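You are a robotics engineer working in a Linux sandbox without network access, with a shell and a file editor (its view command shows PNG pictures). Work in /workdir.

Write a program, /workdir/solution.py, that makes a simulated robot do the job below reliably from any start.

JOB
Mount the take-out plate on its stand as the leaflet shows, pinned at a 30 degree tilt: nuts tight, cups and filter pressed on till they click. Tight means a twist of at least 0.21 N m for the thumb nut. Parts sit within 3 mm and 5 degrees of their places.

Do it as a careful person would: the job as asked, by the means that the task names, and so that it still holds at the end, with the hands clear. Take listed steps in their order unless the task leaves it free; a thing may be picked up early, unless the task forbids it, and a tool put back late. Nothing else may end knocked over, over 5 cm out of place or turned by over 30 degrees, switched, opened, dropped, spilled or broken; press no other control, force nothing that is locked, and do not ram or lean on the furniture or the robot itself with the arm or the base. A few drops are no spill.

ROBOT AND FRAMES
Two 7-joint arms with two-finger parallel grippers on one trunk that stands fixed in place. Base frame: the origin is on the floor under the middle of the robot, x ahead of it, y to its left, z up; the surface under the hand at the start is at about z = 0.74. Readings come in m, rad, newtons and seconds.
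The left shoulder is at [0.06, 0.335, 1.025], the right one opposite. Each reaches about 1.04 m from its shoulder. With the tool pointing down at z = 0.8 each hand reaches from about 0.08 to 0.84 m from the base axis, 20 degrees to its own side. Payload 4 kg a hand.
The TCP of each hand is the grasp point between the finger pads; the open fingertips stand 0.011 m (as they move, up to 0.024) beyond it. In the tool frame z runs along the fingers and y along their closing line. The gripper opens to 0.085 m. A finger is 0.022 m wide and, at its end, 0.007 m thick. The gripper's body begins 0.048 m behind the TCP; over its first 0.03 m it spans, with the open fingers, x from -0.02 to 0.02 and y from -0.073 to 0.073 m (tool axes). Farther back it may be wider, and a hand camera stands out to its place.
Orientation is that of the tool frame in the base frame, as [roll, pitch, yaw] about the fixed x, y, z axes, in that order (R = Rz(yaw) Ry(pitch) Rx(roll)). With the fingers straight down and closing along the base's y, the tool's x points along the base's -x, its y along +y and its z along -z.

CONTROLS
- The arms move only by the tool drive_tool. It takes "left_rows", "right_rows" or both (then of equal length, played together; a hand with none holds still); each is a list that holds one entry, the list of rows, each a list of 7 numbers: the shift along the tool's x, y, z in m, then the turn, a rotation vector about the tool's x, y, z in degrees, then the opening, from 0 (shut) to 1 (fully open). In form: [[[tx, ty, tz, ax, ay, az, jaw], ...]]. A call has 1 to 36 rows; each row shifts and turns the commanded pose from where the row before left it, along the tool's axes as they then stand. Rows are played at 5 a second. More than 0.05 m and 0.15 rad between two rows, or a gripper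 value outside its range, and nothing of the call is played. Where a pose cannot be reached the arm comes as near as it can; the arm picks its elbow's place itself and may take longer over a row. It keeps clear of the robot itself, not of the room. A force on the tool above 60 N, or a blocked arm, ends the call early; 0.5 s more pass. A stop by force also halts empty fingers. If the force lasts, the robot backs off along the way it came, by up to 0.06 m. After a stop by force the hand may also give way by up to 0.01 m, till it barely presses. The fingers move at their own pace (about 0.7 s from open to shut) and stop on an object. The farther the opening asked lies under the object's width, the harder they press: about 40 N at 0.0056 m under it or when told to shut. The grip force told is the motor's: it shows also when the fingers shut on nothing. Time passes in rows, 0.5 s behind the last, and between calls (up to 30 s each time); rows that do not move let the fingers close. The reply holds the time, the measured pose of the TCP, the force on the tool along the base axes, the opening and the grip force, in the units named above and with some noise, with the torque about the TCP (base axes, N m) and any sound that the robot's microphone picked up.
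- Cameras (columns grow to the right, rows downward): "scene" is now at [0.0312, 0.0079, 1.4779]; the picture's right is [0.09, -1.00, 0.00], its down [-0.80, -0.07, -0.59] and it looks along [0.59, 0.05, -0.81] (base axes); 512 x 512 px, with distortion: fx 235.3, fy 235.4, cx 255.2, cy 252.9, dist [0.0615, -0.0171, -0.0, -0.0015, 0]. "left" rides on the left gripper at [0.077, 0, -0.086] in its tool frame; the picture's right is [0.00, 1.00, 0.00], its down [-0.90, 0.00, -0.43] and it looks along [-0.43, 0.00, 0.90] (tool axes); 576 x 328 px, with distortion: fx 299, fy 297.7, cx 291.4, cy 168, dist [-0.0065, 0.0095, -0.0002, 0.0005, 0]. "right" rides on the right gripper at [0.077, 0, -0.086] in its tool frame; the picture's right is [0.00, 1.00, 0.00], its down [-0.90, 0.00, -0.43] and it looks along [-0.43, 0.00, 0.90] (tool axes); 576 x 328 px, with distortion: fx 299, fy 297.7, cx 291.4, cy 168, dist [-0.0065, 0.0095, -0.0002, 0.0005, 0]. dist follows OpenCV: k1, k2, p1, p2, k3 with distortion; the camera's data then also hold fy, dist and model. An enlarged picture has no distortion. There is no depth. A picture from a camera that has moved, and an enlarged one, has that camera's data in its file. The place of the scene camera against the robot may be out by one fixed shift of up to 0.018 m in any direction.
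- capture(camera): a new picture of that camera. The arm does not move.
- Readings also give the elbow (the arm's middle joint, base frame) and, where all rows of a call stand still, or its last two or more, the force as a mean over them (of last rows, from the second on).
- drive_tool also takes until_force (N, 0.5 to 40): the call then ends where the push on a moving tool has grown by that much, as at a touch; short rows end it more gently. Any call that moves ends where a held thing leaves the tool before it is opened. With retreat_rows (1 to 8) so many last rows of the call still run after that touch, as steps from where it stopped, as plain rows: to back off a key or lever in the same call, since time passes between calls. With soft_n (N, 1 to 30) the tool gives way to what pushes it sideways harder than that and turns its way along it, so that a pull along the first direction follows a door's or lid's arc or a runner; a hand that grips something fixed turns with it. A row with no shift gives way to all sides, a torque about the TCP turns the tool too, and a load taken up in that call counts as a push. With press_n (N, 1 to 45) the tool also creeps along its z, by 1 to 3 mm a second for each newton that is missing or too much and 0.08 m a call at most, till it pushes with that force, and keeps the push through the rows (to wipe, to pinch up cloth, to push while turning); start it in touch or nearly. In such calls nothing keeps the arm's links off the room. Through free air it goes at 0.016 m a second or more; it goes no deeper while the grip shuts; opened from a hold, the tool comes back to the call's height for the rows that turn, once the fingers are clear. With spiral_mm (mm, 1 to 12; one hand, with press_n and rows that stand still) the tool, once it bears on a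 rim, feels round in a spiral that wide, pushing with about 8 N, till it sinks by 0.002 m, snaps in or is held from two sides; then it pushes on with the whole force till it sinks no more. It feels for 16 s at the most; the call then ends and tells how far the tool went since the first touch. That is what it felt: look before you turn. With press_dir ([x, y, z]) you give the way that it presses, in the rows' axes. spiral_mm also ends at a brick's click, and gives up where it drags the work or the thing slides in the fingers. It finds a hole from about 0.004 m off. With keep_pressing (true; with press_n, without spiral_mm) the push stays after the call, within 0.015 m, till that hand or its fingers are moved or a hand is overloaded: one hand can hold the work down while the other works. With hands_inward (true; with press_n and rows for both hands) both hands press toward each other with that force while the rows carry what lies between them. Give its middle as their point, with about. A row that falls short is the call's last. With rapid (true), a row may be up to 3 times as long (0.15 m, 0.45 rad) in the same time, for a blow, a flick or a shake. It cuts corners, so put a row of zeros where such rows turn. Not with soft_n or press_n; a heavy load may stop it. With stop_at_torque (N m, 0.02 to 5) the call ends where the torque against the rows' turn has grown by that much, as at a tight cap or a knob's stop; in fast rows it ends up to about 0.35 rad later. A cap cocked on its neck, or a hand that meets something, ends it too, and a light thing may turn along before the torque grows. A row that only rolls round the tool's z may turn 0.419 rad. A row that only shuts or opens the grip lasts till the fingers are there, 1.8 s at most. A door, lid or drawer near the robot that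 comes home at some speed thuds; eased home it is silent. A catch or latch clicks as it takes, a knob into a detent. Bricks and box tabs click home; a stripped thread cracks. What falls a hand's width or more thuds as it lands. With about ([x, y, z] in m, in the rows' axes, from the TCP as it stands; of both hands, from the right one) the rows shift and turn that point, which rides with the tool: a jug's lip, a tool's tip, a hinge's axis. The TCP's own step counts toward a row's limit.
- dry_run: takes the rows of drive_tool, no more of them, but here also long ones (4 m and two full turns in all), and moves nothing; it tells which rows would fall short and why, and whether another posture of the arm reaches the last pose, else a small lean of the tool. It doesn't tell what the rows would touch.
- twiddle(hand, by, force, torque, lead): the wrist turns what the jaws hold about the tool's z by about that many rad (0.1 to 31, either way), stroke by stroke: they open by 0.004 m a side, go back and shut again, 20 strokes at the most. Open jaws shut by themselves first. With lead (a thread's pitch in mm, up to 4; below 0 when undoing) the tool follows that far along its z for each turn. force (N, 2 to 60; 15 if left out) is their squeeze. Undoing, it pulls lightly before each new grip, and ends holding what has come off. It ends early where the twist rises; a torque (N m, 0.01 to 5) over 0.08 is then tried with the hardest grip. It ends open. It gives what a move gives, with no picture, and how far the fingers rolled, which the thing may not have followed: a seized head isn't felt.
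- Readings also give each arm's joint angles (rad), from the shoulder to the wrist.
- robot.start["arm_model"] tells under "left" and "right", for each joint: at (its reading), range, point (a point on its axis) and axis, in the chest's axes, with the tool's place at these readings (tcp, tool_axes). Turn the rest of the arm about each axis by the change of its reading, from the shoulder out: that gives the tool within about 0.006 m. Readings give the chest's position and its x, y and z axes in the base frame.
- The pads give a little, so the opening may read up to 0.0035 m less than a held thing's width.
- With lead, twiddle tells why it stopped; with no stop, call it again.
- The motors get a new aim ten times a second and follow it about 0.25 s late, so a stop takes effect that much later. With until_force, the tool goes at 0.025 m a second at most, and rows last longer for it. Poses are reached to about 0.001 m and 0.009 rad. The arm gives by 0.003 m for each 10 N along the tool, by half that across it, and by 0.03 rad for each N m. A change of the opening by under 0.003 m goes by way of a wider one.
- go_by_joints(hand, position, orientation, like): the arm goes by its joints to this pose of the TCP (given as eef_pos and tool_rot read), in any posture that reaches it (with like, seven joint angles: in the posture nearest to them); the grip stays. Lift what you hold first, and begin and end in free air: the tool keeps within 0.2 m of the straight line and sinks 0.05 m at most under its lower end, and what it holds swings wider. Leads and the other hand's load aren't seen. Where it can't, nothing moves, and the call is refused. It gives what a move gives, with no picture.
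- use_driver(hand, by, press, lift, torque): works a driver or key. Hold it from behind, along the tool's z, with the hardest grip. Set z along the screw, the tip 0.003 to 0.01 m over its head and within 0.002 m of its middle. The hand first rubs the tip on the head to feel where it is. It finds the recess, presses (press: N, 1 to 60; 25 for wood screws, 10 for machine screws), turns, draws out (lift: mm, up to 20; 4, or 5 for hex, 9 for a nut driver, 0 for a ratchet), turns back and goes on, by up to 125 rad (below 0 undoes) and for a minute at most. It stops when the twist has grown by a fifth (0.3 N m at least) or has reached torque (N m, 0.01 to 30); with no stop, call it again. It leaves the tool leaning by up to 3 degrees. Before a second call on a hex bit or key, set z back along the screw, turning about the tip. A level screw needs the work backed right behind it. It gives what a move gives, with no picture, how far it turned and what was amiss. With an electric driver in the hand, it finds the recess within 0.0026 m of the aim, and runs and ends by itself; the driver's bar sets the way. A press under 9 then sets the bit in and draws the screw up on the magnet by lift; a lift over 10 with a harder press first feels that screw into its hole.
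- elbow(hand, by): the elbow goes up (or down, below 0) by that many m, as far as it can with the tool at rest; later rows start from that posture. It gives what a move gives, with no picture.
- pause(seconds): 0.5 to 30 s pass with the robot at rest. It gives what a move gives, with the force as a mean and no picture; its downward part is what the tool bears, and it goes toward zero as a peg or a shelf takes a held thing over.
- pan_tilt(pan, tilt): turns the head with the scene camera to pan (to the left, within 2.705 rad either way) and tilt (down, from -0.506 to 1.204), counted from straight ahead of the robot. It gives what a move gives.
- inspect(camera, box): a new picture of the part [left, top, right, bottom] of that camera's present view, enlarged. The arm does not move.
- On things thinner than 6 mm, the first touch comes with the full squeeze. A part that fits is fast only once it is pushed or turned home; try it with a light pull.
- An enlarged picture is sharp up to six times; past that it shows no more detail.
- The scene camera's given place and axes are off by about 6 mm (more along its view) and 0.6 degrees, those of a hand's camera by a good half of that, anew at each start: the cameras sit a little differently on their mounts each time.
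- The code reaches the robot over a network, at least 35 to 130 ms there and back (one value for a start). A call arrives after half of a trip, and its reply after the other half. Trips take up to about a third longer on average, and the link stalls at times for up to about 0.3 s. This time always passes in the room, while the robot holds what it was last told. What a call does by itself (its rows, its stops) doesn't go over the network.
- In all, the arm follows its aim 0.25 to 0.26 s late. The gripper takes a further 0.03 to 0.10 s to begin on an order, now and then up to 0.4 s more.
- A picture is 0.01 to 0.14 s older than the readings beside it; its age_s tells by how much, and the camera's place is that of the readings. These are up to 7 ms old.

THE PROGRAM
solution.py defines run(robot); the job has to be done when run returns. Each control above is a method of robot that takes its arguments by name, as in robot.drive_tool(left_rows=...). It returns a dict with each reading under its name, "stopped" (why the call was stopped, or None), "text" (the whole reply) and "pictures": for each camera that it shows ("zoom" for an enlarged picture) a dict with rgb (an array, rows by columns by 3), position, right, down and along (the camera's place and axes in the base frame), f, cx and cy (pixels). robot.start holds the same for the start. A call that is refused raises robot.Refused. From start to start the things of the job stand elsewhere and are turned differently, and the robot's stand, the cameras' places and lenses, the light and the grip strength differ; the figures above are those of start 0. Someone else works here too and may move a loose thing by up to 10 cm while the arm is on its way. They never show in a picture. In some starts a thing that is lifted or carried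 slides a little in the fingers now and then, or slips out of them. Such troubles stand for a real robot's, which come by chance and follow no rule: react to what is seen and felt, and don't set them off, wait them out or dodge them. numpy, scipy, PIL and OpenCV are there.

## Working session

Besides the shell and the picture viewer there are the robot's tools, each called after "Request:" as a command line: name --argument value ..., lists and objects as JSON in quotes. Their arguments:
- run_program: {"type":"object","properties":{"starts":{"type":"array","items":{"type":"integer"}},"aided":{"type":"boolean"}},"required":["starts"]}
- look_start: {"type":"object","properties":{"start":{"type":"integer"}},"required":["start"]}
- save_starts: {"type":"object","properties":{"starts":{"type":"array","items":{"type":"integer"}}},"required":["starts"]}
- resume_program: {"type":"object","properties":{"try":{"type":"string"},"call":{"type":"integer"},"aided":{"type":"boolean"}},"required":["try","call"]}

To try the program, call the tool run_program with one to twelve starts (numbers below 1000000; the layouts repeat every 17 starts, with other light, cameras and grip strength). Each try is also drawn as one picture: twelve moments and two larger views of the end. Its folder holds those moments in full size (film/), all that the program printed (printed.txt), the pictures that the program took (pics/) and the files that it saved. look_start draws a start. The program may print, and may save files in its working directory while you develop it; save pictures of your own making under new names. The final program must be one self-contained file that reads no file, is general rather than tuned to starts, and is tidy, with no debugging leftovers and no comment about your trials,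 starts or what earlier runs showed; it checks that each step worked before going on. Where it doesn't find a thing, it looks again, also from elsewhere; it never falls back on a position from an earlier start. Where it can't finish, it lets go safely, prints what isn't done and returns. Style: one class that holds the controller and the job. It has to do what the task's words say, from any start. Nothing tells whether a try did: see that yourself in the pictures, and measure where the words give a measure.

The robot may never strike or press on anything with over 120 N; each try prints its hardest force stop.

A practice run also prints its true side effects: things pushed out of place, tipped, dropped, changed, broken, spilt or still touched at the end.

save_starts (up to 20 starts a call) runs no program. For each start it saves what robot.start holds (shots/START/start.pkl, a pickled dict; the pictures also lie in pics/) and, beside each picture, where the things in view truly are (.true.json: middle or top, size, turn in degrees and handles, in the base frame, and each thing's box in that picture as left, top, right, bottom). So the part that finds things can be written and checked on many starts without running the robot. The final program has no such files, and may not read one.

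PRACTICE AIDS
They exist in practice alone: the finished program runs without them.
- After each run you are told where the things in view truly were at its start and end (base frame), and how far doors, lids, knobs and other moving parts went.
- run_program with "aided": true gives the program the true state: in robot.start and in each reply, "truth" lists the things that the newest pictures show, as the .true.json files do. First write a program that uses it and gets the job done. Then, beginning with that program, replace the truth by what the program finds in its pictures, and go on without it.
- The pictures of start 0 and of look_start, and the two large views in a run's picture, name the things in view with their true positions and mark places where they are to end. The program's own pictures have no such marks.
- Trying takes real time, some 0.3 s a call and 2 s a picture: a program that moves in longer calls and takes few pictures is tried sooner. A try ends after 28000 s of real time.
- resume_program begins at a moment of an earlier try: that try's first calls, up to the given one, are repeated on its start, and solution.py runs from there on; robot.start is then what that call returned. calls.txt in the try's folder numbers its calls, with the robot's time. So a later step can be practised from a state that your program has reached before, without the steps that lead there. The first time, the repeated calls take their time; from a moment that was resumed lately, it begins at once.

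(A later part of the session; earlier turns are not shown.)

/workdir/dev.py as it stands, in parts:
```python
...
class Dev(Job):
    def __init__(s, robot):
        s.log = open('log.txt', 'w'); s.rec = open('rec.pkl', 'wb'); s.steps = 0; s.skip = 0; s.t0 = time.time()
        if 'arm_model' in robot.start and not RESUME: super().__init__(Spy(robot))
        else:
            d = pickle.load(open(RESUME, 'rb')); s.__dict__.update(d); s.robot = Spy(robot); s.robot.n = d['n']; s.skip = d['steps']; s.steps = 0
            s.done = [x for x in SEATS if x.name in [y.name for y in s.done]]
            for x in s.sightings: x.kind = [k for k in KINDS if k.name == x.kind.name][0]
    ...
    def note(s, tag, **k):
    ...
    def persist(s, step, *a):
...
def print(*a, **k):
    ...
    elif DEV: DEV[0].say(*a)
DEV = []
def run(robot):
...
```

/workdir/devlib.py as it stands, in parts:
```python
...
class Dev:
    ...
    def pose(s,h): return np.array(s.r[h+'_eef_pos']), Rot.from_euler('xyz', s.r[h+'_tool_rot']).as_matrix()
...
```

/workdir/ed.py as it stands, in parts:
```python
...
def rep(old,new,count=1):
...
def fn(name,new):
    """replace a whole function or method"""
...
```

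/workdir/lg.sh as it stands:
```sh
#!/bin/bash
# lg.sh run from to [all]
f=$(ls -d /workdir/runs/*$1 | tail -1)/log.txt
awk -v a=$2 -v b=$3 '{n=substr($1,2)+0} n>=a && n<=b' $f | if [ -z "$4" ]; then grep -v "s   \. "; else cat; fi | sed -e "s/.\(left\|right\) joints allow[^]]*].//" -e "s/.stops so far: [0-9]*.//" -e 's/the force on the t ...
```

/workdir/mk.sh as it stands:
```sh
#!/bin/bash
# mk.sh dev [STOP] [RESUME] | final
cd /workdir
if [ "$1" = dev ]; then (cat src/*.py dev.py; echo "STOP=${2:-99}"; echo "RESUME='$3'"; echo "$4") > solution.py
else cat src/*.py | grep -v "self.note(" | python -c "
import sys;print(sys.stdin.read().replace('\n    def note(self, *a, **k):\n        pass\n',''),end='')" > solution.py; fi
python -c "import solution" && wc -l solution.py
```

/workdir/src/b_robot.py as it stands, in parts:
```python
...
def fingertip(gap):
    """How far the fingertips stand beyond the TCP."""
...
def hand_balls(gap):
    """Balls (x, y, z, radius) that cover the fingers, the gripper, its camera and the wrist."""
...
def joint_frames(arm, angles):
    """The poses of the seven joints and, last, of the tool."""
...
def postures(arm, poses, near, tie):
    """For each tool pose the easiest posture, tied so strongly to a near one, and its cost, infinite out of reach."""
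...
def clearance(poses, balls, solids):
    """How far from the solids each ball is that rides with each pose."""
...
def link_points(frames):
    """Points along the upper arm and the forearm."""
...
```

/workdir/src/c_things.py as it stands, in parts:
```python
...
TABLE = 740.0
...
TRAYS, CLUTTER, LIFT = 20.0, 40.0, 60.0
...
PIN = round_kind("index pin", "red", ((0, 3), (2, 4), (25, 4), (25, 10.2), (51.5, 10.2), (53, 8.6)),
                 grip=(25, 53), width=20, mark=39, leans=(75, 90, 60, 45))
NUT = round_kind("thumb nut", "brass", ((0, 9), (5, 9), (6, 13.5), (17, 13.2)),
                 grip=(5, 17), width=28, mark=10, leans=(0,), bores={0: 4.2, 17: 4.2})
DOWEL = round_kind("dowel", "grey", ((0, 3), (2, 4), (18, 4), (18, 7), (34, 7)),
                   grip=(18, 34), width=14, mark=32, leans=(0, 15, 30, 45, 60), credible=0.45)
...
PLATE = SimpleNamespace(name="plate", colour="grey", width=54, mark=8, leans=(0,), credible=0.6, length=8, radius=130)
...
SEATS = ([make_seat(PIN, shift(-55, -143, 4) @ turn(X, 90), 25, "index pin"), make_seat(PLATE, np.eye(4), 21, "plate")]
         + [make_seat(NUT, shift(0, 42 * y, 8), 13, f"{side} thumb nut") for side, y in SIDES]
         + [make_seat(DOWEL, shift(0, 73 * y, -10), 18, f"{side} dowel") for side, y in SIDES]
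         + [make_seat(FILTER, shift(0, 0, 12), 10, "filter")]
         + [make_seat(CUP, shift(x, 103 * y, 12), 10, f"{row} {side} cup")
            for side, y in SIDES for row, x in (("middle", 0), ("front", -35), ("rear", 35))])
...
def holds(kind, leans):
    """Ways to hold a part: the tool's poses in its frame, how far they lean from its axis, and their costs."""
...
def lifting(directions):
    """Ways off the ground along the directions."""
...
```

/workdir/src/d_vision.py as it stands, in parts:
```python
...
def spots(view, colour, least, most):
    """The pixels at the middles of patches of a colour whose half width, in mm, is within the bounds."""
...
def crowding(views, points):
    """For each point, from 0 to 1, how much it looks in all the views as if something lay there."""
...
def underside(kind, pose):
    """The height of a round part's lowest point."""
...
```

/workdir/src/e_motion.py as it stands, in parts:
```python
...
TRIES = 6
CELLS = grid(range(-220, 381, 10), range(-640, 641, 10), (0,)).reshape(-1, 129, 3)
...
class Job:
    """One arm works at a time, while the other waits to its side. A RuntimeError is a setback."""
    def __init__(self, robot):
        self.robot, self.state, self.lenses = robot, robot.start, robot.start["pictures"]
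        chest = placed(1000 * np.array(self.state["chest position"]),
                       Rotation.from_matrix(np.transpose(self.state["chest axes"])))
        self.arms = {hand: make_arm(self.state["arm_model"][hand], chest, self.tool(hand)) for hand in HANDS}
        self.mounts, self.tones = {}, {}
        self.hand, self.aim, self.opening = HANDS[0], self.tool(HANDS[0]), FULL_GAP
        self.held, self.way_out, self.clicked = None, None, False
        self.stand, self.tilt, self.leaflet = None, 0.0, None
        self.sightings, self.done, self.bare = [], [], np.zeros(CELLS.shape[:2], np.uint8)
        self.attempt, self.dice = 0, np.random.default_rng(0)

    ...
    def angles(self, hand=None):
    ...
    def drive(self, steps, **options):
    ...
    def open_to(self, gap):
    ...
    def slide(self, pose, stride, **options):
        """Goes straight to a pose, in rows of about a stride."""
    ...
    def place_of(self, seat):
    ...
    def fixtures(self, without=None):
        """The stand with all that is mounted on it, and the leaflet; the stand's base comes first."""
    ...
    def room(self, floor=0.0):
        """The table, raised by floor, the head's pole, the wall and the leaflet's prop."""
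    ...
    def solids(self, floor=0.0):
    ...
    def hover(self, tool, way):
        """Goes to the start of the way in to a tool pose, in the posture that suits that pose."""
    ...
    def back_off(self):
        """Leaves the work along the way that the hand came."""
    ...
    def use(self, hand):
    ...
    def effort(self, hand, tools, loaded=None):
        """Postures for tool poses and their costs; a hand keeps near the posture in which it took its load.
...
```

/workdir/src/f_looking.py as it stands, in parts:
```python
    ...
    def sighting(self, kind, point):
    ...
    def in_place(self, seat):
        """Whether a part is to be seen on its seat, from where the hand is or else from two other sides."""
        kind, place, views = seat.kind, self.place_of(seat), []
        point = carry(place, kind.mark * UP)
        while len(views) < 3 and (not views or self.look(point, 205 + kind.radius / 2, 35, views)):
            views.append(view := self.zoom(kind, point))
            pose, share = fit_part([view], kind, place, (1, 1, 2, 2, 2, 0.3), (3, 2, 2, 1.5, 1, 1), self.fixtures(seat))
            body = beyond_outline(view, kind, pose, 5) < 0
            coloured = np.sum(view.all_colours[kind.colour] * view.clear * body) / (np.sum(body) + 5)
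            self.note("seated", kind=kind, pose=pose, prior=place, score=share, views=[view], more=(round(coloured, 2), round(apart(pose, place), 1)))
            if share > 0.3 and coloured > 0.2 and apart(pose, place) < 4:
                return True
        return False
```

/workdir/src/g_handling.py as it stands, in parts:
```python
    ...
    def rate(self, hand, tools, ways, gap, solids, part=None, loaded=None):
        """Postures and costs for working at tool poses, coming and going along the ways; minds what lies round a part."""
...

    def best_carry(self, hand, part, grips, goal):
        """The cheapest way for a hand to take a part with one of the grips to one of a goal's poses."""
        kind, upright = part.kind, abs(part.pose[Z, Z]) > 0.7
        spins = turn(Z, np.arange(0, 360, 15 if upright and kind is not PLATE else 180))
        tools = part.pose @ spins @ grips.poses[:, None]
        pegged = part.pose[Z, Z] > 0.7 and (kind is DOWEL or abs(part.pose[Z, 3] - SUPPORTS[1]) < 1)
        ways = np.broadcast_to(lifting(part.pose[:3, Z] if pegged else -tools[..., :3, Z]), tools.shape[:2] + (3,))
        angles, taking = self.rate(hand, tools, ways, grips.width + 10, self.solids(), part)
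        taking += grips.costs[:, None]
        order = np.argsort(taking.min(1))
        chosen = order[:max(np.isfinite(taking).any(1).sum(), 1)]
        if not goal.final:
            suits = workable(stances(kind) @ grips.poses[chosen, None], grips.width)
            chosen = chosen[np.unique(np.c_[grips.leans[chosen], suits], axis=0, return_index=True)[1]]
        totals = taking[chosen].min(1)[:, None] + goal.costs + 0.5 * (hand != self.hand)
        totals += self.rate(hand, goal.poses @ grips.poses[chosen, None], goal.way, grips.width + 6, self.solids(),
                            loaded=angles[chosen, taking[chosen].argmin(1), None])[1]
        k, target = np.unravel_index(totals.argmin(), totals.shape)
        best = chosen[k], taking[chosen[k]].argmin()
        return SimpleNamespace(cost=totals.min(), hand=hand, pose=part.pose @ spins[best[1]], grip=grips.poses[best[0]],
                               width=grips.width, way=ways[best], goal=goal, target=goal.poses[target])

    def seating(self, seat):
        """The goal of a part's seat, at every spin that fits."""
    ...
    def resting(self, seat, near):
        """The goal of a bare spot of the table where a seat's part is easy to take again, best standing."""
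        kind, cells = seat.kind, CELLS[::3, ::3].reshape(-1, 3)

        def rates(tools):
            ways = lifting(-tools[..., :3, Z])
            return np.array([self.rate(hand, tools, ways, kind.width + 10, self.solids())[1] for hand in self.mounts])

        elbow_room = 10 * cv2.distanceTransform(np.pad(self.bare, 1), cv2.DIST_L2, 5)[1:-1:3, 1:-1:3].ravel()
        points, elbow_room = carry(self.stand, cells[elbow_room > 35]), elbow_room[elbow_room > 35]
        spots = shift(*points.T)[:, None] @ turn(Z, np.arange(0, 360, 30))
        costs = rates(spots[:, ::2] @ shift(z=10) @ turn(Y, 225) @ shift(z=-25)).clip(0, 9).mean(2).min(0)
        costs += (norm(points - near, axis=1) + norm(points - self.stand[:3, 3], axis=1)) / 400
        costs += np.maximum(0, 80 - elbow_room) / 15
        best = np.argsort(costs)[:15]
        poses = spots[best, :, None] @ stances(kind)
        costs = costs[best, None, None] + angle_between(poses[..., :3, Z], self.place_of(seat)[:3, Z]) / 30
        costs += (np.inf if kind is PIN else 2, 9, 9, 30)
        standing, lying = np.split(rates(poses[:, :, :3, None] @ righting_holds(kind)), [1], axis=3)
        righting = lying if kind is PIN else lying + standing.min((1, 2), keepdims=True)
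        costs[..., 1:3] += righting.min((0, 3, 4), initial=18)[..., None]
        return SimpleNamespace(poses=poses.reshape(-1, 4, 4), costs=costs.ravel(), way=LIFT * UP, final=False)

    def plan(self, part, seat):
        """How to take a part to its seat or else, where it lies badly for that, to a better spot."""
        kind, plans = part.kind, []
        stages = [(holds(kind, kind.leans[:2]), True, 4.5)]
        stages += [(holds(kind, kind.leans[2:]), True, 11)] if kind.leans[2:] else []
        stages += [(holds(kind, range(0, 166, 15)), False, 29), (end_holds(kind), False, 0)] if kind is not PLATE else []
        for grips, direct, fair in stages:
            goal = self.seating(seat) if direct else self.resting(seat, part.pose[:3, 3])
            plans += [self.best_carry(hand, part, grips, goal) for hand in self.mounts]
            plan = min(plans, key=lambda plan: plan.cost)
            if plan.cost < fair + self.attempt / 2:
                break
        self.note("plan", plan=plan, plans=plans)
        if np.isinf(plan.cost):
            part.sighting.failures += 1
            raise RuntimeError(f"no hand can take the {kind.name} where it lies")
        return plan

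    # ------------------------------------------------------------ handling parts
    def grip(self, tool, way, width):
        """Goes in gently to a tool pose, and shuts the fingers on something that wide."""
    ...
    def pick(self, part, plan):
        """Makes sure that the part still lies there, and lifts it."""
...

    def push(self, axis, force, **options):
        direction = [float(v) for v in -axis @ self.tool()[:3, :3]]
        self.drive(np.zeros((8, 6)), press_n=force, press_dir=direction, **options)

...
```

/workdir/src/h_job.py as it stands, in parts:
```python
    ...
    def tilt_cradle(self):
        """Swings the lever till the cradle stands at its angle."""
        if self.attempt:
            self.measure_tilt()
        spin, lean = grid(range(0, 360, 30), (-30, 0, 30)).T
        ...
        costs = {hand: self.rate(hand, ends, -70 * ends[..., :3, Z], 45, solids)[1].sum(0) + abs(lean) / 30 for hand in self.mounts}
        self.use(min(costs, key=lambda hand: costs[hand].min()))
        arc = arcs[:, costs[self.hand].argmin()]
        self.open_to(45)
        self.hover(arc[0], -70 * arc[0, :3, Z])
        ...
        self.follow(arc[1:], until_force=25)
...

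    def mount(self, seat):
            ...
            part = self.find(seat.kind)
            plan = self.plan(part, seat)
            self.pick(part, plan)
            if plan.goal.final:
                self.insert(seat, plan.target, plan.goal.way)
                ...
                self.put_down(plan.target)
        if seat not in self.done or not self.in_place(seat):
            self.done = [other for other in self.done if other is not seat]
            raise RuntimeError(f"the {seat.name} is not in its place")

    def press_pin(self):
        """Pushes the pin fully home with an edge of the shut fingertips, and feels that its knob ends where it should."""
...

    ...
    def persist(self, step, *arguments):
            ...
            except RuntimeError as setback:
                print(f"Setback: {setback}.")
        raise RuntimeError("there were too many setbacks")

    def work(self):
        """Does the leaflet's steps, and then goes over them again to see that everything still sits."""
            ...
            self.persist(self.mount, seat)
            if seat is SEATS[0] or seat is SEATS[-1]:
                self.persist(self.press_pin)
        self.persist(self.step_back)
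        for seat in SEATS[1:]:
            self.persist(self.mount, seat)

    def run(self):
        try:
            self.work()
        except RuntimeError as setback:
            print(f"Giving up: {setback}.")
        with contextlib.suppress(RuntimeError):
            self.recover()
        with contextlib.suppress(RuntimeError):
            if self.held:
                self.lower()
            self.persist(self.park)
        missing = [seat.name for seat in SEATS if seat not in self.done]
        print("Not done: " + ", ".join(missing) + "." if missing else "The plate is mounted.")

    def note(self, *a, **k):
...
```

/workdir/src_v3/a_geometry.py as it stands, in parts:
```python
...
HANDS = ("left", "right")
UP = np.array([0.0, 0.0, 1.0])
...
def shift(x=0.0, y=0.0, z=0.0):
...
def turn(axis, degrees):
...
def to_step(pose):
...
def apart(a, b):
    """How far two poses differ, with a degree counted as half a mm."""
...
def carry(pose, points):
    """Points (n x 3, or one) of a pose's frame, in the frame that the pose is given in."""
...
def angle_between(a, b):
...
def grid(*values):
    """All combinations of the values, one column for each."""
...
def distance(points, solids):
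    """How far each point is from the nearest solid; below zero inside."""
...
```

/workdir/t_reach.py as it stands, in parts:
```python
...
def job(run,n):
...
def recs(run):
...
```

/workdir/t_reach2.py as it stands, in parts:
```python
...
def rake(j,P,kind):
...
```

```bash
cd /workdir; ./lg.sh 018_start31 145 300 | cut -c1-170 | grep -v " seated \| in \[\| again " | head -50; sed -n '/^def crowding/,/^def beyond/p' src/d_vision.py
```

```text
#145 495s STEP 9 mount ['right thumb nut'] real 342 cpu 22
#153 505s examine thumb nut S [151.9 -466.3 8.5] tilt 0.0 score 1.11 err [0. -0.4 0.5] truetilt 0 
#153 505s plan left rest [170. -250. -0.] up 1 [inf inf inf 17.2] lean 45 part in tool [-13.8 0. 25.6]
#162 522s hold thumb nut S [170.1 -250.3 67.6] tilt 0.2 score 0.53 moved [0. -0. -0. -0. -0. 0.] err [0.7 0.8 -0.1] truetilt 1 priorerr [0.7 0.8 -0.1] 
#173 544s examine thumb nut S [171.1 -250.5 8.5] tilt 0.1 score 1.04 err [-0.2 0.6 0.5] truetilt 0 
#173 544s plan left rest [-40. -370. 0.] up 1 [inf inf inf 14.1] lean 15 part in tool [-2.8 0. 28.5]
#182 560s hold thumb nut S [-39.3 -369.1 69.5] tilt 0.2 score 0.56 moved [-0. 0. 0. 0. -0. -0.] err [0.1 0.1 0.6] truetilt 1 priorerr [0.1 0.1 0.6] 
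#193 580s examine thumb nut S [-40.2 -369.4 8.5] tilt 0.1 score 1.04 err [-0.3 0.1 0.5] truetilt 0 
#193 580s plan left rest [-130. -430. -0.] up 1 [inf inf 15.8 13.6] lean 15 part in tool [-2.8 0. 28.5]
#202 596s hold thumb nut S [-130.9 -430.4 69.2] tilt 0.2 score 0.64 moved [0. -0. 0. -0. 0. -0.] err [-0. 0.3 -0.2] truetilt 0 priorerr [-0. 0.3 -0.2] 
#213 620s examine thumb nut S [-129.7 -430.1 8.5] tilt 0.1 score 1.14 err [0.5 -0.3 0.5] truetilt 0 
#213 620s plan left rest [-160. -340. 0.] up 1 [inf inf 13.9 13.1] lean 15 part in tool [-2.8 0. 28.5]
#222 638s hold thumb nut S [-161.2 -339.9 68.] tilt 1.2 score 0.50 moved [-1. -0. -0.3 0. 0.9 -0.] err [-0.2 -0.4 -0.1] truetilt 1 priorerr [-1. -0.4 -0.6] 
#226 648s Setback: the right thumb nut is not in its place.
#233 661s examine thumb nut S [-159.6 -339.6 8.5] tilt 0.1 score 1.16 err [0.3 0.4 0.5] truetilt 0 
#233 661s plan left final [inf 2.2] lean 0 part in tool [0. 0. 30.9]
#242 680s hold thumb nut S [-35.5 -42.1 156.5] tilt 30.0 score 0.73 moved [0. -0. -0. 0. -0. 0.] err [0.6 0.3 -0.1] truetilt 30 priorerr [0.6 0.3 -0.1] 
#253 866s STEP 10 mount ['left dowel'] real 606 cpu 50
#261 877s examine dowel S [46.6 -258.4 17.] tilt 0.0 score 0.83 err [0.4 -0.2 0.] truetilt 0 
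#261 877s plan left final [inf 5.2 9.1 5.9] lean 15 part in tool [-6.7 0. 47.6]
#270 899s hold dowel S [-33.4 72.2 153.7] tilt 29.9 score 0.48 moved [0. 0. 0. -0. -0. 0.] err [0.4 0.2 0.6] truetilt 29 priorerr [0.4 0.2 0.6] 
#276 913s STEP 11 mount ['right dowel'] real 657 cpu 57
#283 925s examine dowel S [-121.5 35. 17.] tilt 0.1 score 0.98 err [0. 0. 0.] truetilt 0 
#283 925s plan left final [5.4 3.] lean 0 part in tool [0. 0. 48.5]
#292 942s hold dowel S [-32.9 -72.2 152.] tilt 29.8 score 0.62 moved [0. 0. 0. 0. 0. 0.] err [0.3 -0.4 0.2] truetilt 31 priorerr [0.3 -0.4 0.2] 
#295 949s Setback: the right dowel did not go home.
#298 955s hold dowel S [-157.6 -130. 77.5] tilt 0.2 score 0.55 moved [-0. 0. 0. -0. 0. -0.] err [0.3 0.1 0.5] truetilt 2 priorerr [0.3 0.1 0.5] 
def crowding(views, points):
    """For each point, from 0 to 1, how much it looks in all the views as if something lay there."""
    height, signs = points[..., Z] - TABLE, []
    for view in views:
        parts = sum(view.colours[colour] for colour in ("black", "brass", "blue", "red"))
        pixels = project(view, points)
        signs.append(sample(parts, pixels) * (height < 40)
                     + sample(view.colours["grey"], pixels) * np.interp(height, (12, 20, 36), (1, 0.3, 0.2), right=0))
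    return np.min(signs, axis=0)


def beyond_outline(view, kind, pose, least=0.0):
```

```bash
cd /workdir; cat > t_x.py <<'EOF'
from t_reach import *
import t_reach
t_reach.crowding=lambda views,points: np.zeros(points.shape[:-1])
j=job('018_start31',9)
for r in recs('018_start31'):
    if r['tag']=='examine' and 150<r['views'][-1]['n']<240:
        P=r['pose']; part=SimpleNamespace(kind=NUT,pose=P,frames=[],sighting=SimpleNamespace(point=P[:3,3],failures=0))
        G=holds(NUT,(0,)); goal=j.seating(SEATS[3])
        print(r['views'][-1]['n'],[j.best_carry(h,part,G,goal).cost for h in HANDS], G.costs)
        for h in HANDS:
            tools=P@turn(Z,np.arange(0,360,15))@G.poses[:,None]; ways=lifting(-tools[...,:3,2])
            print('  ',h,j.rate(h,tools,ways,38,j.solids(),part)[1].min(1),j.rate(h,goal.poses@G.poses[:,None],goal.way,34,j.solids())[1].min(1))
EOF
python t_x.py; grep "plan" runs/018_start31/log.txt | head -8
```

```text
153 [np.float64(inf), np.float64(inf)] [6.2 2.7 0.7 0.1 0. ]
   left [inf inf inf inf inf] [0.2 0.3 0.3 0.9 2.3]
   right [inf inf inf inf inf] [inf inf inf inf inf]
173 [np.float64(inf), np.float64(inf)] [6.2 2.7 0.7 0.1 0. ]
   left [inf inf inf inf inf] [0.2 0.3 0.3 0.9 2.3]
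   right [inf inf inf inf inf] [inf inf inf inf inf]
193 [np.float64(inf), np.float64(inf)] [6.2 2.7 0.7 0.1 0. ]
   left [inf inf inf inf inf] [0.2 0.3 0.3 0.9 2.3]
   right [inf inf inf inf inf] [inf inf inf inf inf]
213 [np.float64(inf), np.float64(inf)] [6.2 2.7 0.7 0.1 0. ]
   left [inf inf inf inf inf] [0.2 0.3 0.3 0.9 2.3]
   right [inf inf inf inf inf] [inf inf inf inf inf]
233 [np.float64(2.2452404392350047), np.float64(inf)] [6.2 2.7 0.7 0.1 0. ]
   left [0.3 0.3 0.3 0.6 2. ] [0.2 0.3 0.3 0.9 2.3]
   right [inf inf inf inf inf] [inf inf inf inf inf]
#46 116s plan left final [inf 2.9] lean 75 part in tool [-40.7   0.   30.4]
#83 192s plan left final [inf 2.9] lean 0 part in tool [ 0.  -0.  20.3]
#107 256s plan left rest [-100. -280.    0.] up 1 [ inf  inf 15.4 13.5] lean 15 part in tool [-2.8  0.  28.5]
#127 296s plan left final [inf 2.3] lean 0 part in tool [ 0.   0.  30.9]
#153 505s plan left rest [ 170. -250.   -0.] up 1 [ inf  inf  inf 17.2] lean 45 part in tool [-13.8   0.   25.6]
#173 544s plan left rest [ -40. -370.    0.] up 1 [ inf  inf  inf 14.1] lean 15 part in tool [-2.8  0.  28.5]
#193 580s plan left rest [-130. -430.   -0.] up 1 [ inf  inf 15.8 13.6] lean 15 part in tool [-2.8  0.  28.5]
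#213 620s plan left rest [-160. -340.    0.] up 1 [ inf  inf 13.9 13.1] lean 15 part in tool [-2.8  0.  28.5]
```

```bash
cd /workdir; cat > t_x.py <<'EOF'
from t_reach import *
import t_reach
t_reach.crowding=lambda views,points: np.zeros(points.shape[:-1])
j=job('018_start31',9)
for r in recs('018_start31'):
    if r['tag']=='examine' and 200<r['views'][-1]['n']<240:
        P=r['pose']; part=SimpleNamespace(kind=NUT,pose=P,frames=[],sighting=SimpleNamespace(point=P[:3,3],failures=0))
        G=holds(NUT,(0,)); print(P.round(3))
        tools=P@turn(Z,np.arange(0,360,15))@G.poses[:,None]; ways=lifting(-tools[...,:3,2])
        balls=hand_balls(38)*(1,1,1,1.1)
        print(clearance(tools,balls,j.solids()[:1]).min(-1)[:,0], j.effort('left',tools[2])[1], postures(j.arms['left'],tools[2],j.angles('left'),0.2)[1], j.rate('left',tools,ways,38,j.solids())[1].min(1))
        a=postures(j.arms['left'],tools[2],j.angles('left'),0.2)[0]; L=link_points(joint_frames(j.arms['left'],a)); print(a[0],distance(L,j.room(CLUTTER))[:,0],L[:,0])
        print(postures(j.arms['right'],tools[2],j.angles('right'),0.2)[1], j.stand)
EOF
python t_x.py
```

```text
[[  1.    0.   -0.  778.5]
 [  0.    1.    0.   28.7]
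 [  0.   -0.    1.  740. ]
 [  0.    0.    0.    1. ]]
[12. 10.  8.  6.  4.] [inf inf inf inf inf inf inf inf inf inf inf inf inf inf inf inf inf inf inf inf inf inf inf inf] [inf inf inf inf inf inf inf inf inf inf inf inf inf inf inf inf inf inf inf inf inf inf inf inf] [inf inf inf inf inf]
[ 0.4  1.5  0.6  0.  -0.6  1.6  2.7] [244.8 250.1 255.4 260.6 265.9 271.2 275.9 280.6 285.2 289.9] [[  62.3  334.8 1024.8]
 [ 139.8  302.5 1030.1]
 [ 217.4  270.2 1035.4]
 [ 294.9  238.  1040.6]
 [ 372.4  205.7 1045.9]
 [ 450.   173.4 1051.2]
 [ 521.8  141.8 1055.9]
 [ 593.6  110.2 1060.6]
 [ 665.4   78.6 1065.2]
 [ 737.3   46.9 1069.9]]
[inf inf inf inf inf inf inf inf inf inf inf inf inf inf inf inf inf inf inf inf inf inf inf inf] [[  0.7  -0.7   0.  565.6]
 [  0.7   0.7  -0.  424.3]
 [  0.    0.    1.  740. ]
 [  0.    0.    0.    1. ]]
[[  1.   -0.   -0.  693.3]
 [ -0.    1.   -0.   71.5]
 [  0.    0.    1.  740. ]
 [  0.    0.    0.    1. ]]
[11.9  9.9  7.9  5.9  3.9] [0.6 0.4 0.4 0.4 0.4 0.4 0.4 0.4 0.4 0.4 0.4 0.4 0.5 0.5 0.5 0.5 0.5 0.5 0.5 0.6 0.6 0.8 1.4 1.1] [0.6 0.4 0.4 0.4 0.4 0.4 0.4 0.4 0.4 0.4 0.4 0.4 0.5 0.5 0.5 0.5 0.5 0.5 0.5 0.6 0.6 0.8 1.4 1.1] [0.3 0.3 0.3 0.6 2. ]
[ 0.3  1.2 -0.3  0.7  0.3  1.2  2.6] [244.8 270.3 287.4 319.6 363.5 404.5 379.2 353.9 328.7 303.4] [[  61.8  335.  1024.8]
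 [ 136.2  311.9 1056.7]
 [ 210.5  288.8 1088.7]
 [ 284.9  265.7 1120.6]
 [ 359.2  242.7 1152.5]
 [ 433.6  219.6 1184.5]
 [ 498.1  182.4 1159.2]
 [ 562.5  145.1 1133.9]
 [ 627.   107.9 1108.7]
 [ 691.4   70.7 1083.4]]
[inf inf inf inf inf inf inf inf inf inf inf inf inf inf inf inf inf inf inf inf inf inf inf inf] [[  0.7  -0.7   0.  565.6]
 [  0.7   0.7  -0.  424.3]
 [  0.    0.    1.  740. ]
 [  0.    0.    0.    1. ]]
```

```bash
cd /workdir; cp -r src src_v4; cat ed.py; python - <<'EOF'
from ed import *
rep('''        costs = rates(spots[:, ::2] @ shift(z=10) @ turn(Y, 225) @ shift(z=-25)).clip(0, 9).mean(2).min(0)
''','''        tools = spots[:, ::2, None] @ shift(z=10) @ turn(Y, [180, 225]) @ shift(z=-25)
        costs = rates(tools).clip(0, 9).mean(2).sum(2).min(0)
''')
rep('''        self.note("plan", plan=plan, plans=plans)
        if np.isinf(plan.cost):
            part.sighting.failures += 1
            raise RuntimeError(f"no hand can take the {kind.name} where it lies")
        return plan
''','''        self.note("plan", plan=plan, plans=plans)
        return plan
''')
rep('''    def best_carry(self''','''    def choose(self, costs):
        """Takes the hand that has the cheapest of some options, and tells which option that is."""
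        hand = min(costs, key=lambda hand: costs[hand].min() + (hand != self.hand))
        if np.isinf(costs[hand].min()):
            raise RuntimeError("no hand gets there")
        self.use(hand)
        return costs[hand].argmin()

    def best_carry(self''')
rep('''        self.use(min(costs, key=lambda hand: costs[hand].min()))
        arc = arcs[:, costs[self.hand].argmin()]
''','''        arc = arcs[:, self.choose(costs)]
''')
rep('''    def push(self, axis''','''    def rake(self, part):
        """Pushes a part that no hand can take toward more room, with the shut fingertips."""
        kind, middle = part.kind, carry(part.pose, part.kind.length / 2 * UP)
        heading, azimuth, slope, spin, aside = grid(*[range(0, 360, 45)] * 2, (0, 15, 30, 45), range(0, 360, 90), (-7, 0, 7)).T
        tracks = shift(*middle[:2] - self.stand[:2, 3], underside(kind, part.pose) + 4 - TABLE) @ self.stand @ turn(Z, heading)
        tips = shift(np.array([[-20], [15], [50]]) - kind.length / 2, aside, 11 * np.sin(np.radians(slope)))
        strokes = tracks @ tips @ turn(Z, azimuth) @ turn(Y, 180 - slope) @ turn(Z, spin) @ shift(z=-fingertip(0))
        ways, ends = lifting(-strokes[..., :3, Z]), carry(tracks, (50, 0, 2))
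        extra = abs(aside) / 2 + slope / 15 + 300 / np.maximum(distance(ends, self.fixtures()), 1)
        extra += 10 * crowding(part.frames, np.array([ends, carry(strokes[0], fingertip(0) * UP)])).sum(0)
        extra += 99 * (carry(inv(self.stand), ends)[:, X] < CELLS[4, 0, X])
        best = self.choose({hand: self.rate(hand, strokes, ways, 0, self.solids())[1].sum(0) + extra for hand in self.mounts})
        self.open_to(0)
        self.hover(strokes[0, best], ways[0, best])
        self.way_out = ways[0, best]
        if not self.slide(strokes[0, best], 4, until_force=6):
            self.slide(strokes[-1, best], 4, until_force=6)
            self.sighting(kind, ends[best]).trust = 99

    def push(self, axis''')
rep('''            plan = self.plan(part, seat)
            self.pick(part, plan)
''','''            plan = self.plans[seat.name] = self.plan(part, seat)
            if np.isinf(plan.cost):
                part.sighting.failures += 1
                self.rake(part)
                continue
            self.pick(part, plan)
''')
rep('''        if seat not in self.done or not self.in_place(seat):
            self.done = [other for other in self.done if other is not seat]
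            raise RuntimeError(f"the {seat.name} is not in its place")
''','''        if seat not in self.done:
            raise RuntimeError(f"the {seat.name} needs ever new grips")
        if not self.in_place(seat):
            if seat.kind is not NUT:
                self.take_again(seat)
            raise RuntimeError(f"the {seat.name} does not sit true")

    def take_again(self, seat):
        """Grips a badly seated part as it was fitted, to take it off; for the plate the grip alone may square it."""
        plan = self.plans[seat.name]
        self.use(plan.hand)
        self.open_to(plan.width + 6)
        self.hover(plan.target @ plan.grip, plan.goal.way)
        if seat.kind is not PLATE or self.attempt % 2:
            self.done.remove(seat)
        self.grip(plan.target @ plan.grip, plan.goal.way, plan.width)
        if seat not in self.done:
            self.held = SimpleNamespace(kind=seat.kind, pose=inv(plan.grip), origin=plan.pose)
''')
fn('press_pin','''    def press_home(self, seat, force):
        """Pushes the pin or a dowel fully in with the shut fingertips, and feels that its head ends where it should."""
        place = self.place_of(seat)
        spin, lean = grid(range(0, 360, 15), (0, -60, -45, 45, 60)).T
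        tools = place @ shift(z=seat.kind.length) @ turn(Z, spin) @ turn(Y, 180 - lean)
        tools = tools @ shift(-11 * np.sign(lean), 0, -fingertip(0))
        way, solids = 50 * place[:3, Z], self.room() + self.fixtures(seat)
        tool = tools[self.choose({hand: self.rate(hand, tools, way, 0, solids)[1] + 2 * (lean != 0) for hand in self.mounts})]
        self.open_to(0)
        self.hover(tool, way)
        self.way_out = way
        self.slide(shift(*way / 4) @ tool, 4, until_force=10)
        touched = self.slide(shift(*-way / 2) @ tool, 1, until_force=force + 4 * self.attempt)
        self.note("in", home=tool)
        proud = (self.tool() - tool)[:3, 3] @ place[:3, Z]
        self.back_off()
        if not touched or not -4 < proud < 2:
            raise RuntimeError(f"the {seat.name} is not fully home")
''')
rep('''            if seat is SEATS[0] or seat is SEATS[-1]:
                self.persist(self.press_pin)
        self.persist(self.step_back)
        for seat in SEATS[1:]:
''','''            if seat.kind in (PIN, DOWEL):
                self.persist(self.press_home, seat, 8 if seat.kind is PIN else 16)
        self.persist(self.press_home, SEATS[0], 8)
        self.persist(self.step_back)
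        for seat in SEATS[2:]:
''')
rep('''                print(f"Setback: {setback}.")
        raise RuntimeError("there were too many setbacks")
''','''                print(f"Setback: {setback}.")
                if self.attempt == TRIES - 1:
                    raise
''')
rep('''        try:
            self.work()
        except RuntimeError as setback:
            print(f"Giving up: {setback}.")
''','''        try:
            self.work()
            outcome = "The plate is mounted."
        except RuntimeError as setback:
            missing = ", ".join(seat.name for seat in SEATS if seat not in self.done)
            outcome = f"The job is not done: {setback}. Parts not fitted: {missing or 'none'}."
''')
rep('''        missing = [seat.name for seat in SEATS if seat not in self.done]
        print("Not done: " + ", ".join(missing) + "." if missing else "The plate is mounted.")
''','''        print(outcome)
''')
rep('''        self.mounts, self.tones = {}, {}
''','''        self.mounts, self.tones, self.plans = {}, {}, {}
''')
rep('''            if share > 0.3 and coloured > 0.2 and apart(pose, place) < 4:
''','''            lean, spin = angle_between(pose[:3, Z], place[:3, Z]), np.degrees(to_step(inv(place) @ pose)[3 + Z])
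            if share > 0.3 and coloured > 0.2 and apart(pose, place) < 4 and abs(spin) < 0.4 and (lean < 3.7 or kind is PIN):
''')
rep('"""Whether a part is to be seen on its seat, from','"""Whether a part is to be seen true on its seat, from')
EOF
sed -i "s/            s.done = \[x for x in SEATS/            s.__dict__.setdefault('plans', {})\n            s.done = [x for x in SEATS/" dev.py
./mk.sh dev 15 /workdir/runs/018_start27/state15.pkl; grep -n "STEP 18\|STEP 7 " runs/018_start51/log.txt
```

```text
import glob
def rep(old,new,count=1):
    hits=[f for f in sorted(glob.glob('/workdir/src/*.py')) if old in open(f).read()]
    assert len(hits)==1 or (count==0 and hits),(hits,old[:80])
    for f in hits:
        s=open(f).read(); assert count==0 or s.count(old)==count,(s.count(old),old[:80]); open(f,'w').write(s.replace(old,new))
def fn(name,new):
    """replace a whole function or method"""
    import re
    for f in sorted(glob.glob('/workdir/src/*.py')):
        s=open(f).read(); m=re.search(r'^( *)def '+name+r'\(.*\n(?:(?:\1 +.*)?\n)*',s,re.M)
        if m:
            t=m.group(0); tail=t[len(t.rstrip('\n')):]
            open(f,'w').write(s[:m.start()]+(new.strip('\n')+tail if new.strip() else '')+s[m.end():]); return
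    raise KeyError(name)
1744 solution.py
70:#71 168s STEP 7 mount ['plate'] real 104 cpu 10
591:#618 1693s STEP 18 mount ['rear right cup'] real 1332 cpu 151
```

Request:
resume_program --try "018_start27" --call 393 --aided true

```text
start 27: the program ran to its end; ended at 1308 s after 5 calls; force stops 0; side effects: none; picture: runs/022_start27/film.png
truly, at the start (base frame, m): take-out plate middle [0.501, 0.368, 0.763], turned -83.0 degrees; locating dowel middle [0.601, -0.417, 0.757], turned -148.0 degrees; locating dowel middle [0.712, -0.174, 0.757], turned -123.0 degrees; index pin middle [0.598, -0.237, 0.75], turned -141.0 degrees; bellows cup middle [0.622, 0.409, 0.763], turned -72.0 degrees; bellows cup middle [0.691, 0.482, 0.75], turned -146.0 degrees; bellows cup middle [0.634, 0.365, 0.763], turned 42.0 degrees; bellows cup middle [0.802, 0.276, 0.753], turned -58.0 degrees; bellows cup middle [0.718, 0.128, 0.753], turned -129.0 degrees; bellows cup middle [0.709, 0.045, 0.753], turned 131.0 degrees; thumb nut middle [0.535, -0.218, 0.748], turned 11.0 degrees; thumb nut middle [0.667, -0.214, 0.748], turned -151.0 degrees; vacuum filter middle [0.519, -0.345, 0.754], turned -1.0 degrees; tilt cradle middle [0.6, 0.002, 0.833], turned to -0.0 degrees (shut 0.0, open 60.0); plate rest middle [0.475, 0.343, 0.746], turned -81.0 degrees; dowel holder middle [0.66, -0.35, 0.752], turned -90.0 degrees
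truly, at the end (base frame, m): take-out plate middle [0.596, 0.0, 0.841], turned -90.0 degrees; locating dowel middle [0.598, 0.073, 0.837], turned -52.0 degrees; index pin middle [0.552, -0.169, 0.807], turned 141.0 degrees; bellows cup middle [0.622, 0.409, 0.763], turned -72.0 degrees; bellows cup middle [0.691, 0.482, 0.75], turned -146.0 degrees; bellows cup middle [0.634, 0.365, 0.763], turned 42.0 degrees; bellows cup middle [0.802, 0.276, 0.753], turned -58.0 degrees; bellows cup middle [0.558, 0.103, 0.836], turned -137.0 degrees; bellows cup middle [0.589, 0.103, 0.853], turned -41.0 degrees; thumb nut middle [0.594, 0.042, 0.846], turned 71.0 degrees; thumb nut middle [0.594, -0.042, 0.846], turned -105.0 degrees; vacuum filter middle [0.588, 0.0, 0.854], turned 76.0 degrees
truly, parts that move: tilt cradle turns from 0 (shut) to 60 (open) degrees: -0 at the start, -0 to 30.1 on the way, 30.1 at the end
The plate is mounted.
```

```bash
cd /workdir; sed -i "s/s.skip = d\['steps'\];/s.skip = d['steps'] + EXTRA;/; s/^DEV = \[\]/DEV = []; EXTRA = 0/" dev.py; ./mk.sh dev 17 /workdir/runs/018_start27/state15.pkl "EXTRA=2"
```

```text
1744 solution.py
```

Request:
resume_program --try "018_start27" --call 393 --aided true

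```text
start 27: the program ran to its end; ended at 1380 s after 34 calls; force stops 0; side effects: none; picture: runs/023_start27/film.png
truly, at the start (base frame, m): take-out plate middle [0.501, 0.368, 0.763], turned -83.0 degrees; locating dowel middle [0.601, -0.417, 0.757], turned -148.0 degrees; locating dowel middle [0.712, -0.174, 0.757], turned -123.0 degrees; index pin middle [0.598, -0.237, 0.75], turned -141.0 degrees; bellows cup middle [0.622, 0.409, 0.763], turned -72.0 degrees; bellows cup middle [0.691, 0.482, 0.75], turned -146.0 degrees; bellows cup middle [0.634, 0.365, 0.763], turned 42.0 degrees; bellows cup middle [0.802, 0.276, 0.753], turned -58.0 degrees; bellows cup middle [0.718, 0.128, 0.753], turned -129.0 degrees; bellows cup middle [0.709, 0.045, 0.753], turned 131.0 degrees; thumb nut middle [0.535, -0.218, 0.748], turned 11.0 degrees; thumb nut middle [0.667, -0.214, 0.748], turned -151.0 degrees; vacuum filter middle [0.519, -0.345, 0.754], turned -1.0 degrees; tilt cradle middle [0.6, 0.002, 0.833], turned to -0.0 degrees (shut 0.0, open 60.0); plate rest middle [0.475, 0.343, 0.746], turned -81.0 degrees; dowel holder middle [0.66, -0.35, 0.752], turned -90.0 degrees
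truly, at the end (base frame, m): take-out plate middle [0.596, 0.0, 0.841], turned -90.0 degrees; locating dowel middle [0.598, -0.072, 0.837], turned 64.0 degrees; locating dowel middle [0.598, 0.073, 0.837], turned -52.0 degrees; index pin middle [0.552, -0.169, 0.807], turned 146.0 degrees; bellows cup middle [0.619, 0.103, 0.872], turned -137.0 degrees; bellows cup middle [0.691, 0.482, 0.75], turned -146.0 degrees; bellows cup middle [0.634, 0.365, 0.763], turned 42.0 degrees; bellows cup middle [0.802, 0.276, 0.753], turned -58.0 degrees; bellows cup middle [0.558, 0.103, 0.836], turned -137.0 degrees; bellows cup middle [0.589, 0.103, 0.853], turned -41.0 degrees; thumb nut middle [0.594, 0.042, 0.846], turned 71.0 degrees; thumb nut middle [0.594, -0.042, 0.846], turned -105.0 degrees; vacuum filter middle [0.588, 0.0, 0.854], turned 76.0 degrees
truly, parts that move: tilt cradle turns from 0 (shut) to 60 (open) degrees: -0 at the start, -0 to 30.1 on the way, 29.9 at the end
The plate is mounted.
```

```bash
cd /workdir; ./lg.sh 023_start27 0 999 | cut -c1-200
```

```text
#393 1299s STEP 17 mount ['rear left cup'] real 0 cpu 0
#401 1315s examine cup S [23. 409.2 23.5] tilt 0.0 score 1.07 err [0.4 0.5 0.5] truetilt 0 
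#401 1315s plan left final [inf 4.1] lean 15 part in tool [4.8 0. 34.2]
#404 1326s again cup S [23. 408.8 23.5] tilt 0.0 score 1.25 moved [0.1 0.3 0. -0. -0. -0.] err [0.5 0.1 0.5] truetilt 0 priorerr [0.4 0.5 0.5] 
#410 1340s hold cup S [-6.8 103.4 178.1] tilt 30.3 score 0.55 moved [0. -0. -0. -0. 0. 0.] err [0.1 0.3 -0.1] truetilt 30 priorerr [0.1 0.3 -0.1] 
#412 1346s in [-0.9 0.1 -5. -0.2 0.1 0.2] 
#413 1348s in [1.2 0.2 -0.4 -0.2 -0.3 0.1] clicked
#416 1351s seated cup S [19.5 102.2 131.8] tilt 26.5 score 0.68 moved [-0.5 -0.4 0.7 1.8 3.6 0.] err [0.3 -0.5 -0.2] truetilt 26 priorerr [0.3 0.3 -0.9] ((0.91), (2.2))
#420 1358s seated cup S [19.7 102.7 131.7] tilt 25.6 score 0.73 moved [-0.6 0.1 0.5 1.8 4.4 0.] err [0.4 -0. -0.3] truetilt 26 priorerr [0.3 0.3 -0.9] ((0.91), (2.6))
#424 1374s seated cup S [18.5 103.3 132.7] tilt 29.7 score 0.50 moved [-0.2 0.5 1.9 0.8 0.3 0.] err [-0.7 0.6 0.7] truetilt 26 priorerr [0.3 0.3 -0.9] ((0.85), (2.0))
#424 1374s STEP 34 park [] real 53 cpu 5
#427 1380s FINAL 29.9 pin 0.8/93 pla 0.5/30 nut 0.3/30 nut 0.3/30 dow 0.8/30 dow 1.3/30 fil 1.0/30 cup 0.7/29 cup 0.9/30 cup 1.0/26 cup 206.0/29 cup 206.0/30 cup 206.0/26
#427 1380s END real 57 cpu 5
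```

```bash
cd /workdir; python - <<'EOF'
from ed import *
rep('''            lean, spin = angle_between(pose[:3, Z], place[:3, Z]), np.degrees(to_step(inv(place) @ pose)[3 + Z])
            if share > 0.3 and coloured > 0.2 and apart(pose, place) < 4 and abs(spin) < 0.4 and (lean < 3.7 or kind is PIN):
                return True
''','''            if share > 0.3 and coloured > 0.2 and apart(pose, place) < 4.5:
                *lean, spin = np.degrees(to_step(inv(place) @ pose)[3:])
                return abs(spin) < 0.4 and (norm(lean) < 3.7 or kind is PIN)
''')
EOF
./mk.sh dev 17 /workdir/runs/018_start27/state15.pkl "EXTRA=2"
```

```text
1744 solution.py
```

Request:
resume_program --try "018_start27" --call 393 --aided true

```text
start 27: the program ran to its end; ended at 1358 s after 27 calls; force stops 0; side effects: none; picture: runs/024_start27/film.png
truly, at the start (base frame, m): take-out plate middle [0.501, 0.368, 0.763], turned -83.0 degrees; locating dowel middle [0.601, -0.417, 0.757], turned -148.0 degrees; locating dowel middle [0.712, -0.174, 0.757], turned -123.0 degrees; index pin middle [0.598, -0.237, 0.75], turned -141.0 degrees; bellows cup middle [0.622, 0.409, 0.763], turned -72.0 degrees; bellows cup middle [0.691, 0.482, 0.75], turned -146.0 degrees; bellows cup middle [0.634, 0.365, 0.763], turned 42.0 degrees; bellows cup middle [0.802, 0.276, 0.753], turned -58.0 degrees; bellows cup middle [0.718, 0.128, 0.753], turned -129.0 degrees; bellows cup middle [0.709, 0.045, 0.753], turned 131.0 degrees; thumb nut middle [0.535, -0.218, 0.748], turned 11.0 degrees; thumb nut middle [0.667, -0.214, 0.748], turned -151.0 degrees; vacuum filter middle [0.519, -0.345, 0.754], turned -1.0 degrees; tilt cradle middle [0.6, 0.002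, 0.833], turned to -0.0 degrees (shut 0.0, open 60.0); plate rest middle [0.475, 0.343, 0.746], turned -81.0 degrees; dowel holder middle [0.66, -0.35, 0.752], turned -90.0 degrees
truly, at the end (base frame, m): take-out plate middle [0.596, 0.0, 0.841], turned -90.0 degrees; locating dowel middle [0.598, 0.073, 0.837], turned -52.0 degrees; index pin middle [0.552, -0.169, 0.807], turned 146.0 degrees; bellows cup middle [0.619, 0.103, 0.871], turned -114.0 degrees; bellows cup middle [0.691, 0.482, 0.75], turned -146.0 degrees; bellows cup middle [0.634, 0.365, 0.763], turned 42.0 degrees; bellows cup middle [0.802, 0.276, 0.753], turned -58.0 degrees; bellows cup middle [0.558, 0.103, 0.836], turned -137.0 degrees; bellows cup middle [0.589, 0.103, 0.853], turned -41.0 degrees; thumb nut middle [0.594, 0.042, 0.846], turned 71.0 degrees; thumb nut middle [0.594, -0.042, 0.846], turned -105.0 degrees; vacuum filter middle [0.588, 0.0, 0.854], turned 76.0 degrees
truly, parts that move: tilt cradle turns from 0 (shut) to 60 (open) degrees: -0 at the start, -0 to 30.1 on the way, 29.9 at the end
The plate is mounted.
```

```bash
cd /workdir; ./lg.sh 024_start27 410 999 all | cut -c1-200 | grep -v go_by
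```

```text
#410 1340s hold cup S [-7.1 103.9 178.7] tilt 29.8 score 0.58 moved [-0. 0. -0. -0. -0. -0.] err [-0.4 0.1 0.2] truetilt 30 priorerr [-0.4 0.1 0.2] 
#411 1342s . drive l [602.3 100.8 909.7] F [-0.6 0. 0.3] gap 21.5 {'until_force': 5} 
#412 1345s . drive l [610.2 100.7 895.] F [0.8 0.3 -2.4] gap 21.5 {'until_force': 5} ['stopped in row 11: FORCE
#412 1345s in [-1.8 0.2 -4.8 -0.2 -0.2 -0.] 
#413 1347s . drive l [613. 100.5 890.5] F [-10.4 0.8 6.2] gap 21.5 {'press_n': 12} ['heard: snap']
#413 1347s in [-0.2 0.3 0.3 -0.2 -0.5 0.] clicked
#414 1349s . drive l [613. 100.5 890.7] F [0.2 -0.2 0.1] gap 27.6 
#415 1350s . drive l [588.8 101.3 934.2] F [-0.3 0. -0.5] gap 27.6 
#416 1350s seated cup S [18.9 102.6 131.2] tilt 28.7 score 0.74 moved [-0.8 -0.2 0.4 0.5 1.3 -0.] err [-0.4 -0.1 0.2] truetilt 29 priorerr [0.3 0.3 0.1] ((0.94), (1.2))
#416 1350s STEP 34 park [] real 36 cpu 4
#420 1358s FINAL 29.9 pin 0.8/93 pla 0.5/30 nut 0.3/30 nut 0.3/30 dow 0.8/30 dow 146.0/30 fil 1.0/30 cup 0.7/29 cup 0.9/30 cup 0.6/29 cup 206.0/29 cup 206.0/30 cup 206.0/29
#420 1358s END real 41 cpu 4
```

```bash
cd /workdir; ./mk.sh dev 99 /workdir/runs/018_start51/state18.pkl "EXTRA=2"
```

```text
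1744 solution.py
```

Request:
resume_program --try "018_start51" --call 618 --aided true

```text
start 51: the program ran to its end; ended at 1932 s after 124 calls; force stops 0; side effects: none; picture: runs/025_start51/film.png
truly, at the start (base frame, m): take-out plate middle [0.491, 0.375, 0.763], turned 102.0 degrees; locating dowel middle [0.439, -0.393, 0.757], turned 22.0 degrees; locating dowel middle [0.72, -0.21, 0.757], turned -126.0 degrees; index pin middle [0.507, -0.297, 0.75], turned 154.0 degrees; bellows cup middle [0.623, 0.387, 0.763], turned -90.0 degrees; bellows cup middle [0.734, 0.405, 0.75], turned 96.0 degrees; bellows cup middle [0.655, 0.307, 0.763], turned 101.0 degrees; bellows cup middle [0.808, 0.243, 0.753], turned 85.0 degrees; bellows cup middle [0.602, 0.225, 0.75], turned 9.0 degrees; bellows cup middle [0.693, 0.19, 0.753], turned 159.0 degrees; thumb nut middle [0.614, -0.265, 0.748], turned 172.0 degrees; thumb nut middle [0.726, -0.449, 0.748], turned -11.0 degrees; vacuum filter middle [0.541, -0.426, 0.754], turned -138.0 degrees; plate rest middle [0.504, 0.343, 0.746], turned -90.0 degrees; tilt cradle middle [0.6, 0.002, 0.833], turned to -0.0 degrees (shut 0.0, open 60.0); cup board middle [0.653, 0.327, 0.749], turned -90.0 degrees
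truly, at the end (base frame, m): take-out plate middle [0.596, 0.001, 0.841], turned 90.0 degrees; locating dowel middle [0.598, -0.072, 0.837], turned 120.0 degrees; index pin middle [0.552, -0.169, 0.807], turned 8.0 degrees; bellows cup middle [0.588, 0.104, 0.853], turned -180.0 degrees; bellows cup middle [0.589, -0.102, 0.853], turned 9.0 degrees; bellows cup middle [0.558, 0.104, 0.836], turned -137.0 degrees; bellows cup middle [0.558, -0.102, 0.836], turned -34.0 degrees; bellows cup middle [0.619, 0.104, 0.871], turned -59.0 degrees; bellows cup middle [0.619, -0.102, 0.871], turned 108.0 degrees; thumb nut middle [0.594, 0.042, 0.846], turned -102.0 degrees; thumb nut middle [0.594, -0.042, 0.846], turned 61.0 degrees; vacuum filter middle [0.588, 0.001, 0.854], turned -52.0 degrees
truly, parts that move: tilt cradle turns from 0 (shut) to 60 (open) degrees: -0 at the start, -0 to 30.2 on the way, 30 at the end
The plate is mounted.
```

```bash
cd /workdir; ./lg.sh 025_start51 0 999 | cut -c1-200 | grep -v "STEP\|seated"
```

```text
#634 1719s examine cup S [267.6 737.1 20.] tilt 90.0 score -0.06 err [183.1 609.6 10.] truetilt 90 
#640 1732s examine cup S [-5.8 665.3 20.] tilt 90.0 score -0.21 err [-90.2 537.6 10.] truetilt 90 
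#647 1748s examine cup S [-226.1 -219.2 13.8] tilt 90.0 score -0.03 err [-183.9 -117.1 -82.2] truetilt 28 
#669 1787s examine cup S [83.2 127.8 10.] tilt 90.0 score 1.15 err [-0.8 0.1 0.] truetilt 90 
#669 1787s plan right final [inf inf inf inf inf inf inf inf] lean 15 part in tool [-1.8 0. 44.2]
#681 1821s examine cup S [68.3 183.4 10.] tilt 90.0 score 1.09 err [0.2 -0.3 0.] truetilt 90 
#681 1821s plan left rest [34. 530. 10.] up 0 [inf inf inf inf inf inf inf 36.9] lean 90 part in tool [0. -13.5 18.9]
#684 1830s again cup S [68.6 183.2 10.] tilt 90.0 score 1.13 moved [0. -0. 0.4 -0.4 -0. -0.] err [0.5 -0.5 0.] truetilt 90 priorerr [0.2 -0.3 0.] 
#690 1841s hold cup S [20.1 529.5 69.5] tilt 90.0 score 0.30 moved [-0. 0. -0. 0. 0. -0.] err [0.3 0.2 0.4] truetilt 87 priorerr [0.3 0.2 0.4] 
#701 1862s examine cup S [20.4 529.5 10.] tilt 89.9 score 0.99 err [0.1 -0.1 0.] truetilt 90 
#701 1862s plan left final [inf inf inf 8.2] lean 60 part in tool [-16. 0. 29.6]
#704 1870s again cup S [20.5 530.8 10.] tilt 89.9 score 1.24 moved [-0. 1.5 -0.1 1. 0. 0.] err [0.2 1.1 0.] truetilt 90 priorerr [0.1 -0.1 0.] 
#711 1889s hold cup S [-8.6 -102.9 178.4] tilt 29.7 score 0.37 moved [0. -0. 0. -0. 0. -0.] err [0.8 -0.2 0.2] truetilt 29 priorerr [0.8 -0.2 0.2] 
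#713 1894s in [4.8 0.7 -2.5 0.2 0.2 0.] 
#714 1896s in [0.3 0.4 0. -0.3 0.5 0.2] clicked
#723 1918s in [-1.1 -0.7 0.2 0.1 0.2 0.1] clicked
#742 1932s FINAL 30.0 pin 0.8/93 pla 1.1/30 nut 0.3/30 nut 0.3/30 dow 1.3/30 dow 1.3/30 fil 1.4/30 cup 1.7/31 cup 1.4/30 cup 1.2/29 cup 1.2/30 cup 1.4/28 cup 1.2/29
#742 1932s END real 167 cpu 29
```

```bash
cd /workdir; cat > x2.py <<'EOF'
SEEN_ = set()
def in_place(s, seat):
    r = Job.in_place(s, seat)
    if seat.name in SEEN_ or 'middle' in seat.name: return r
    SEEN_.add(seat.name); return False
Dev.in_place = in_place
def let_go(s):
    if s.held and s.held.kind is PLATE and 'sp' not in SEEN_:
        SEEN_.add('sp'); s.drive([np.r_[0, 0, 0, 0, 0, 0.03]])
    Job.let_go(s)
Dev.let_go = let_go
EOF
./mk.sh dev 99 "" "$(cat x2.py)"
```

```text
1754 solution.py
```

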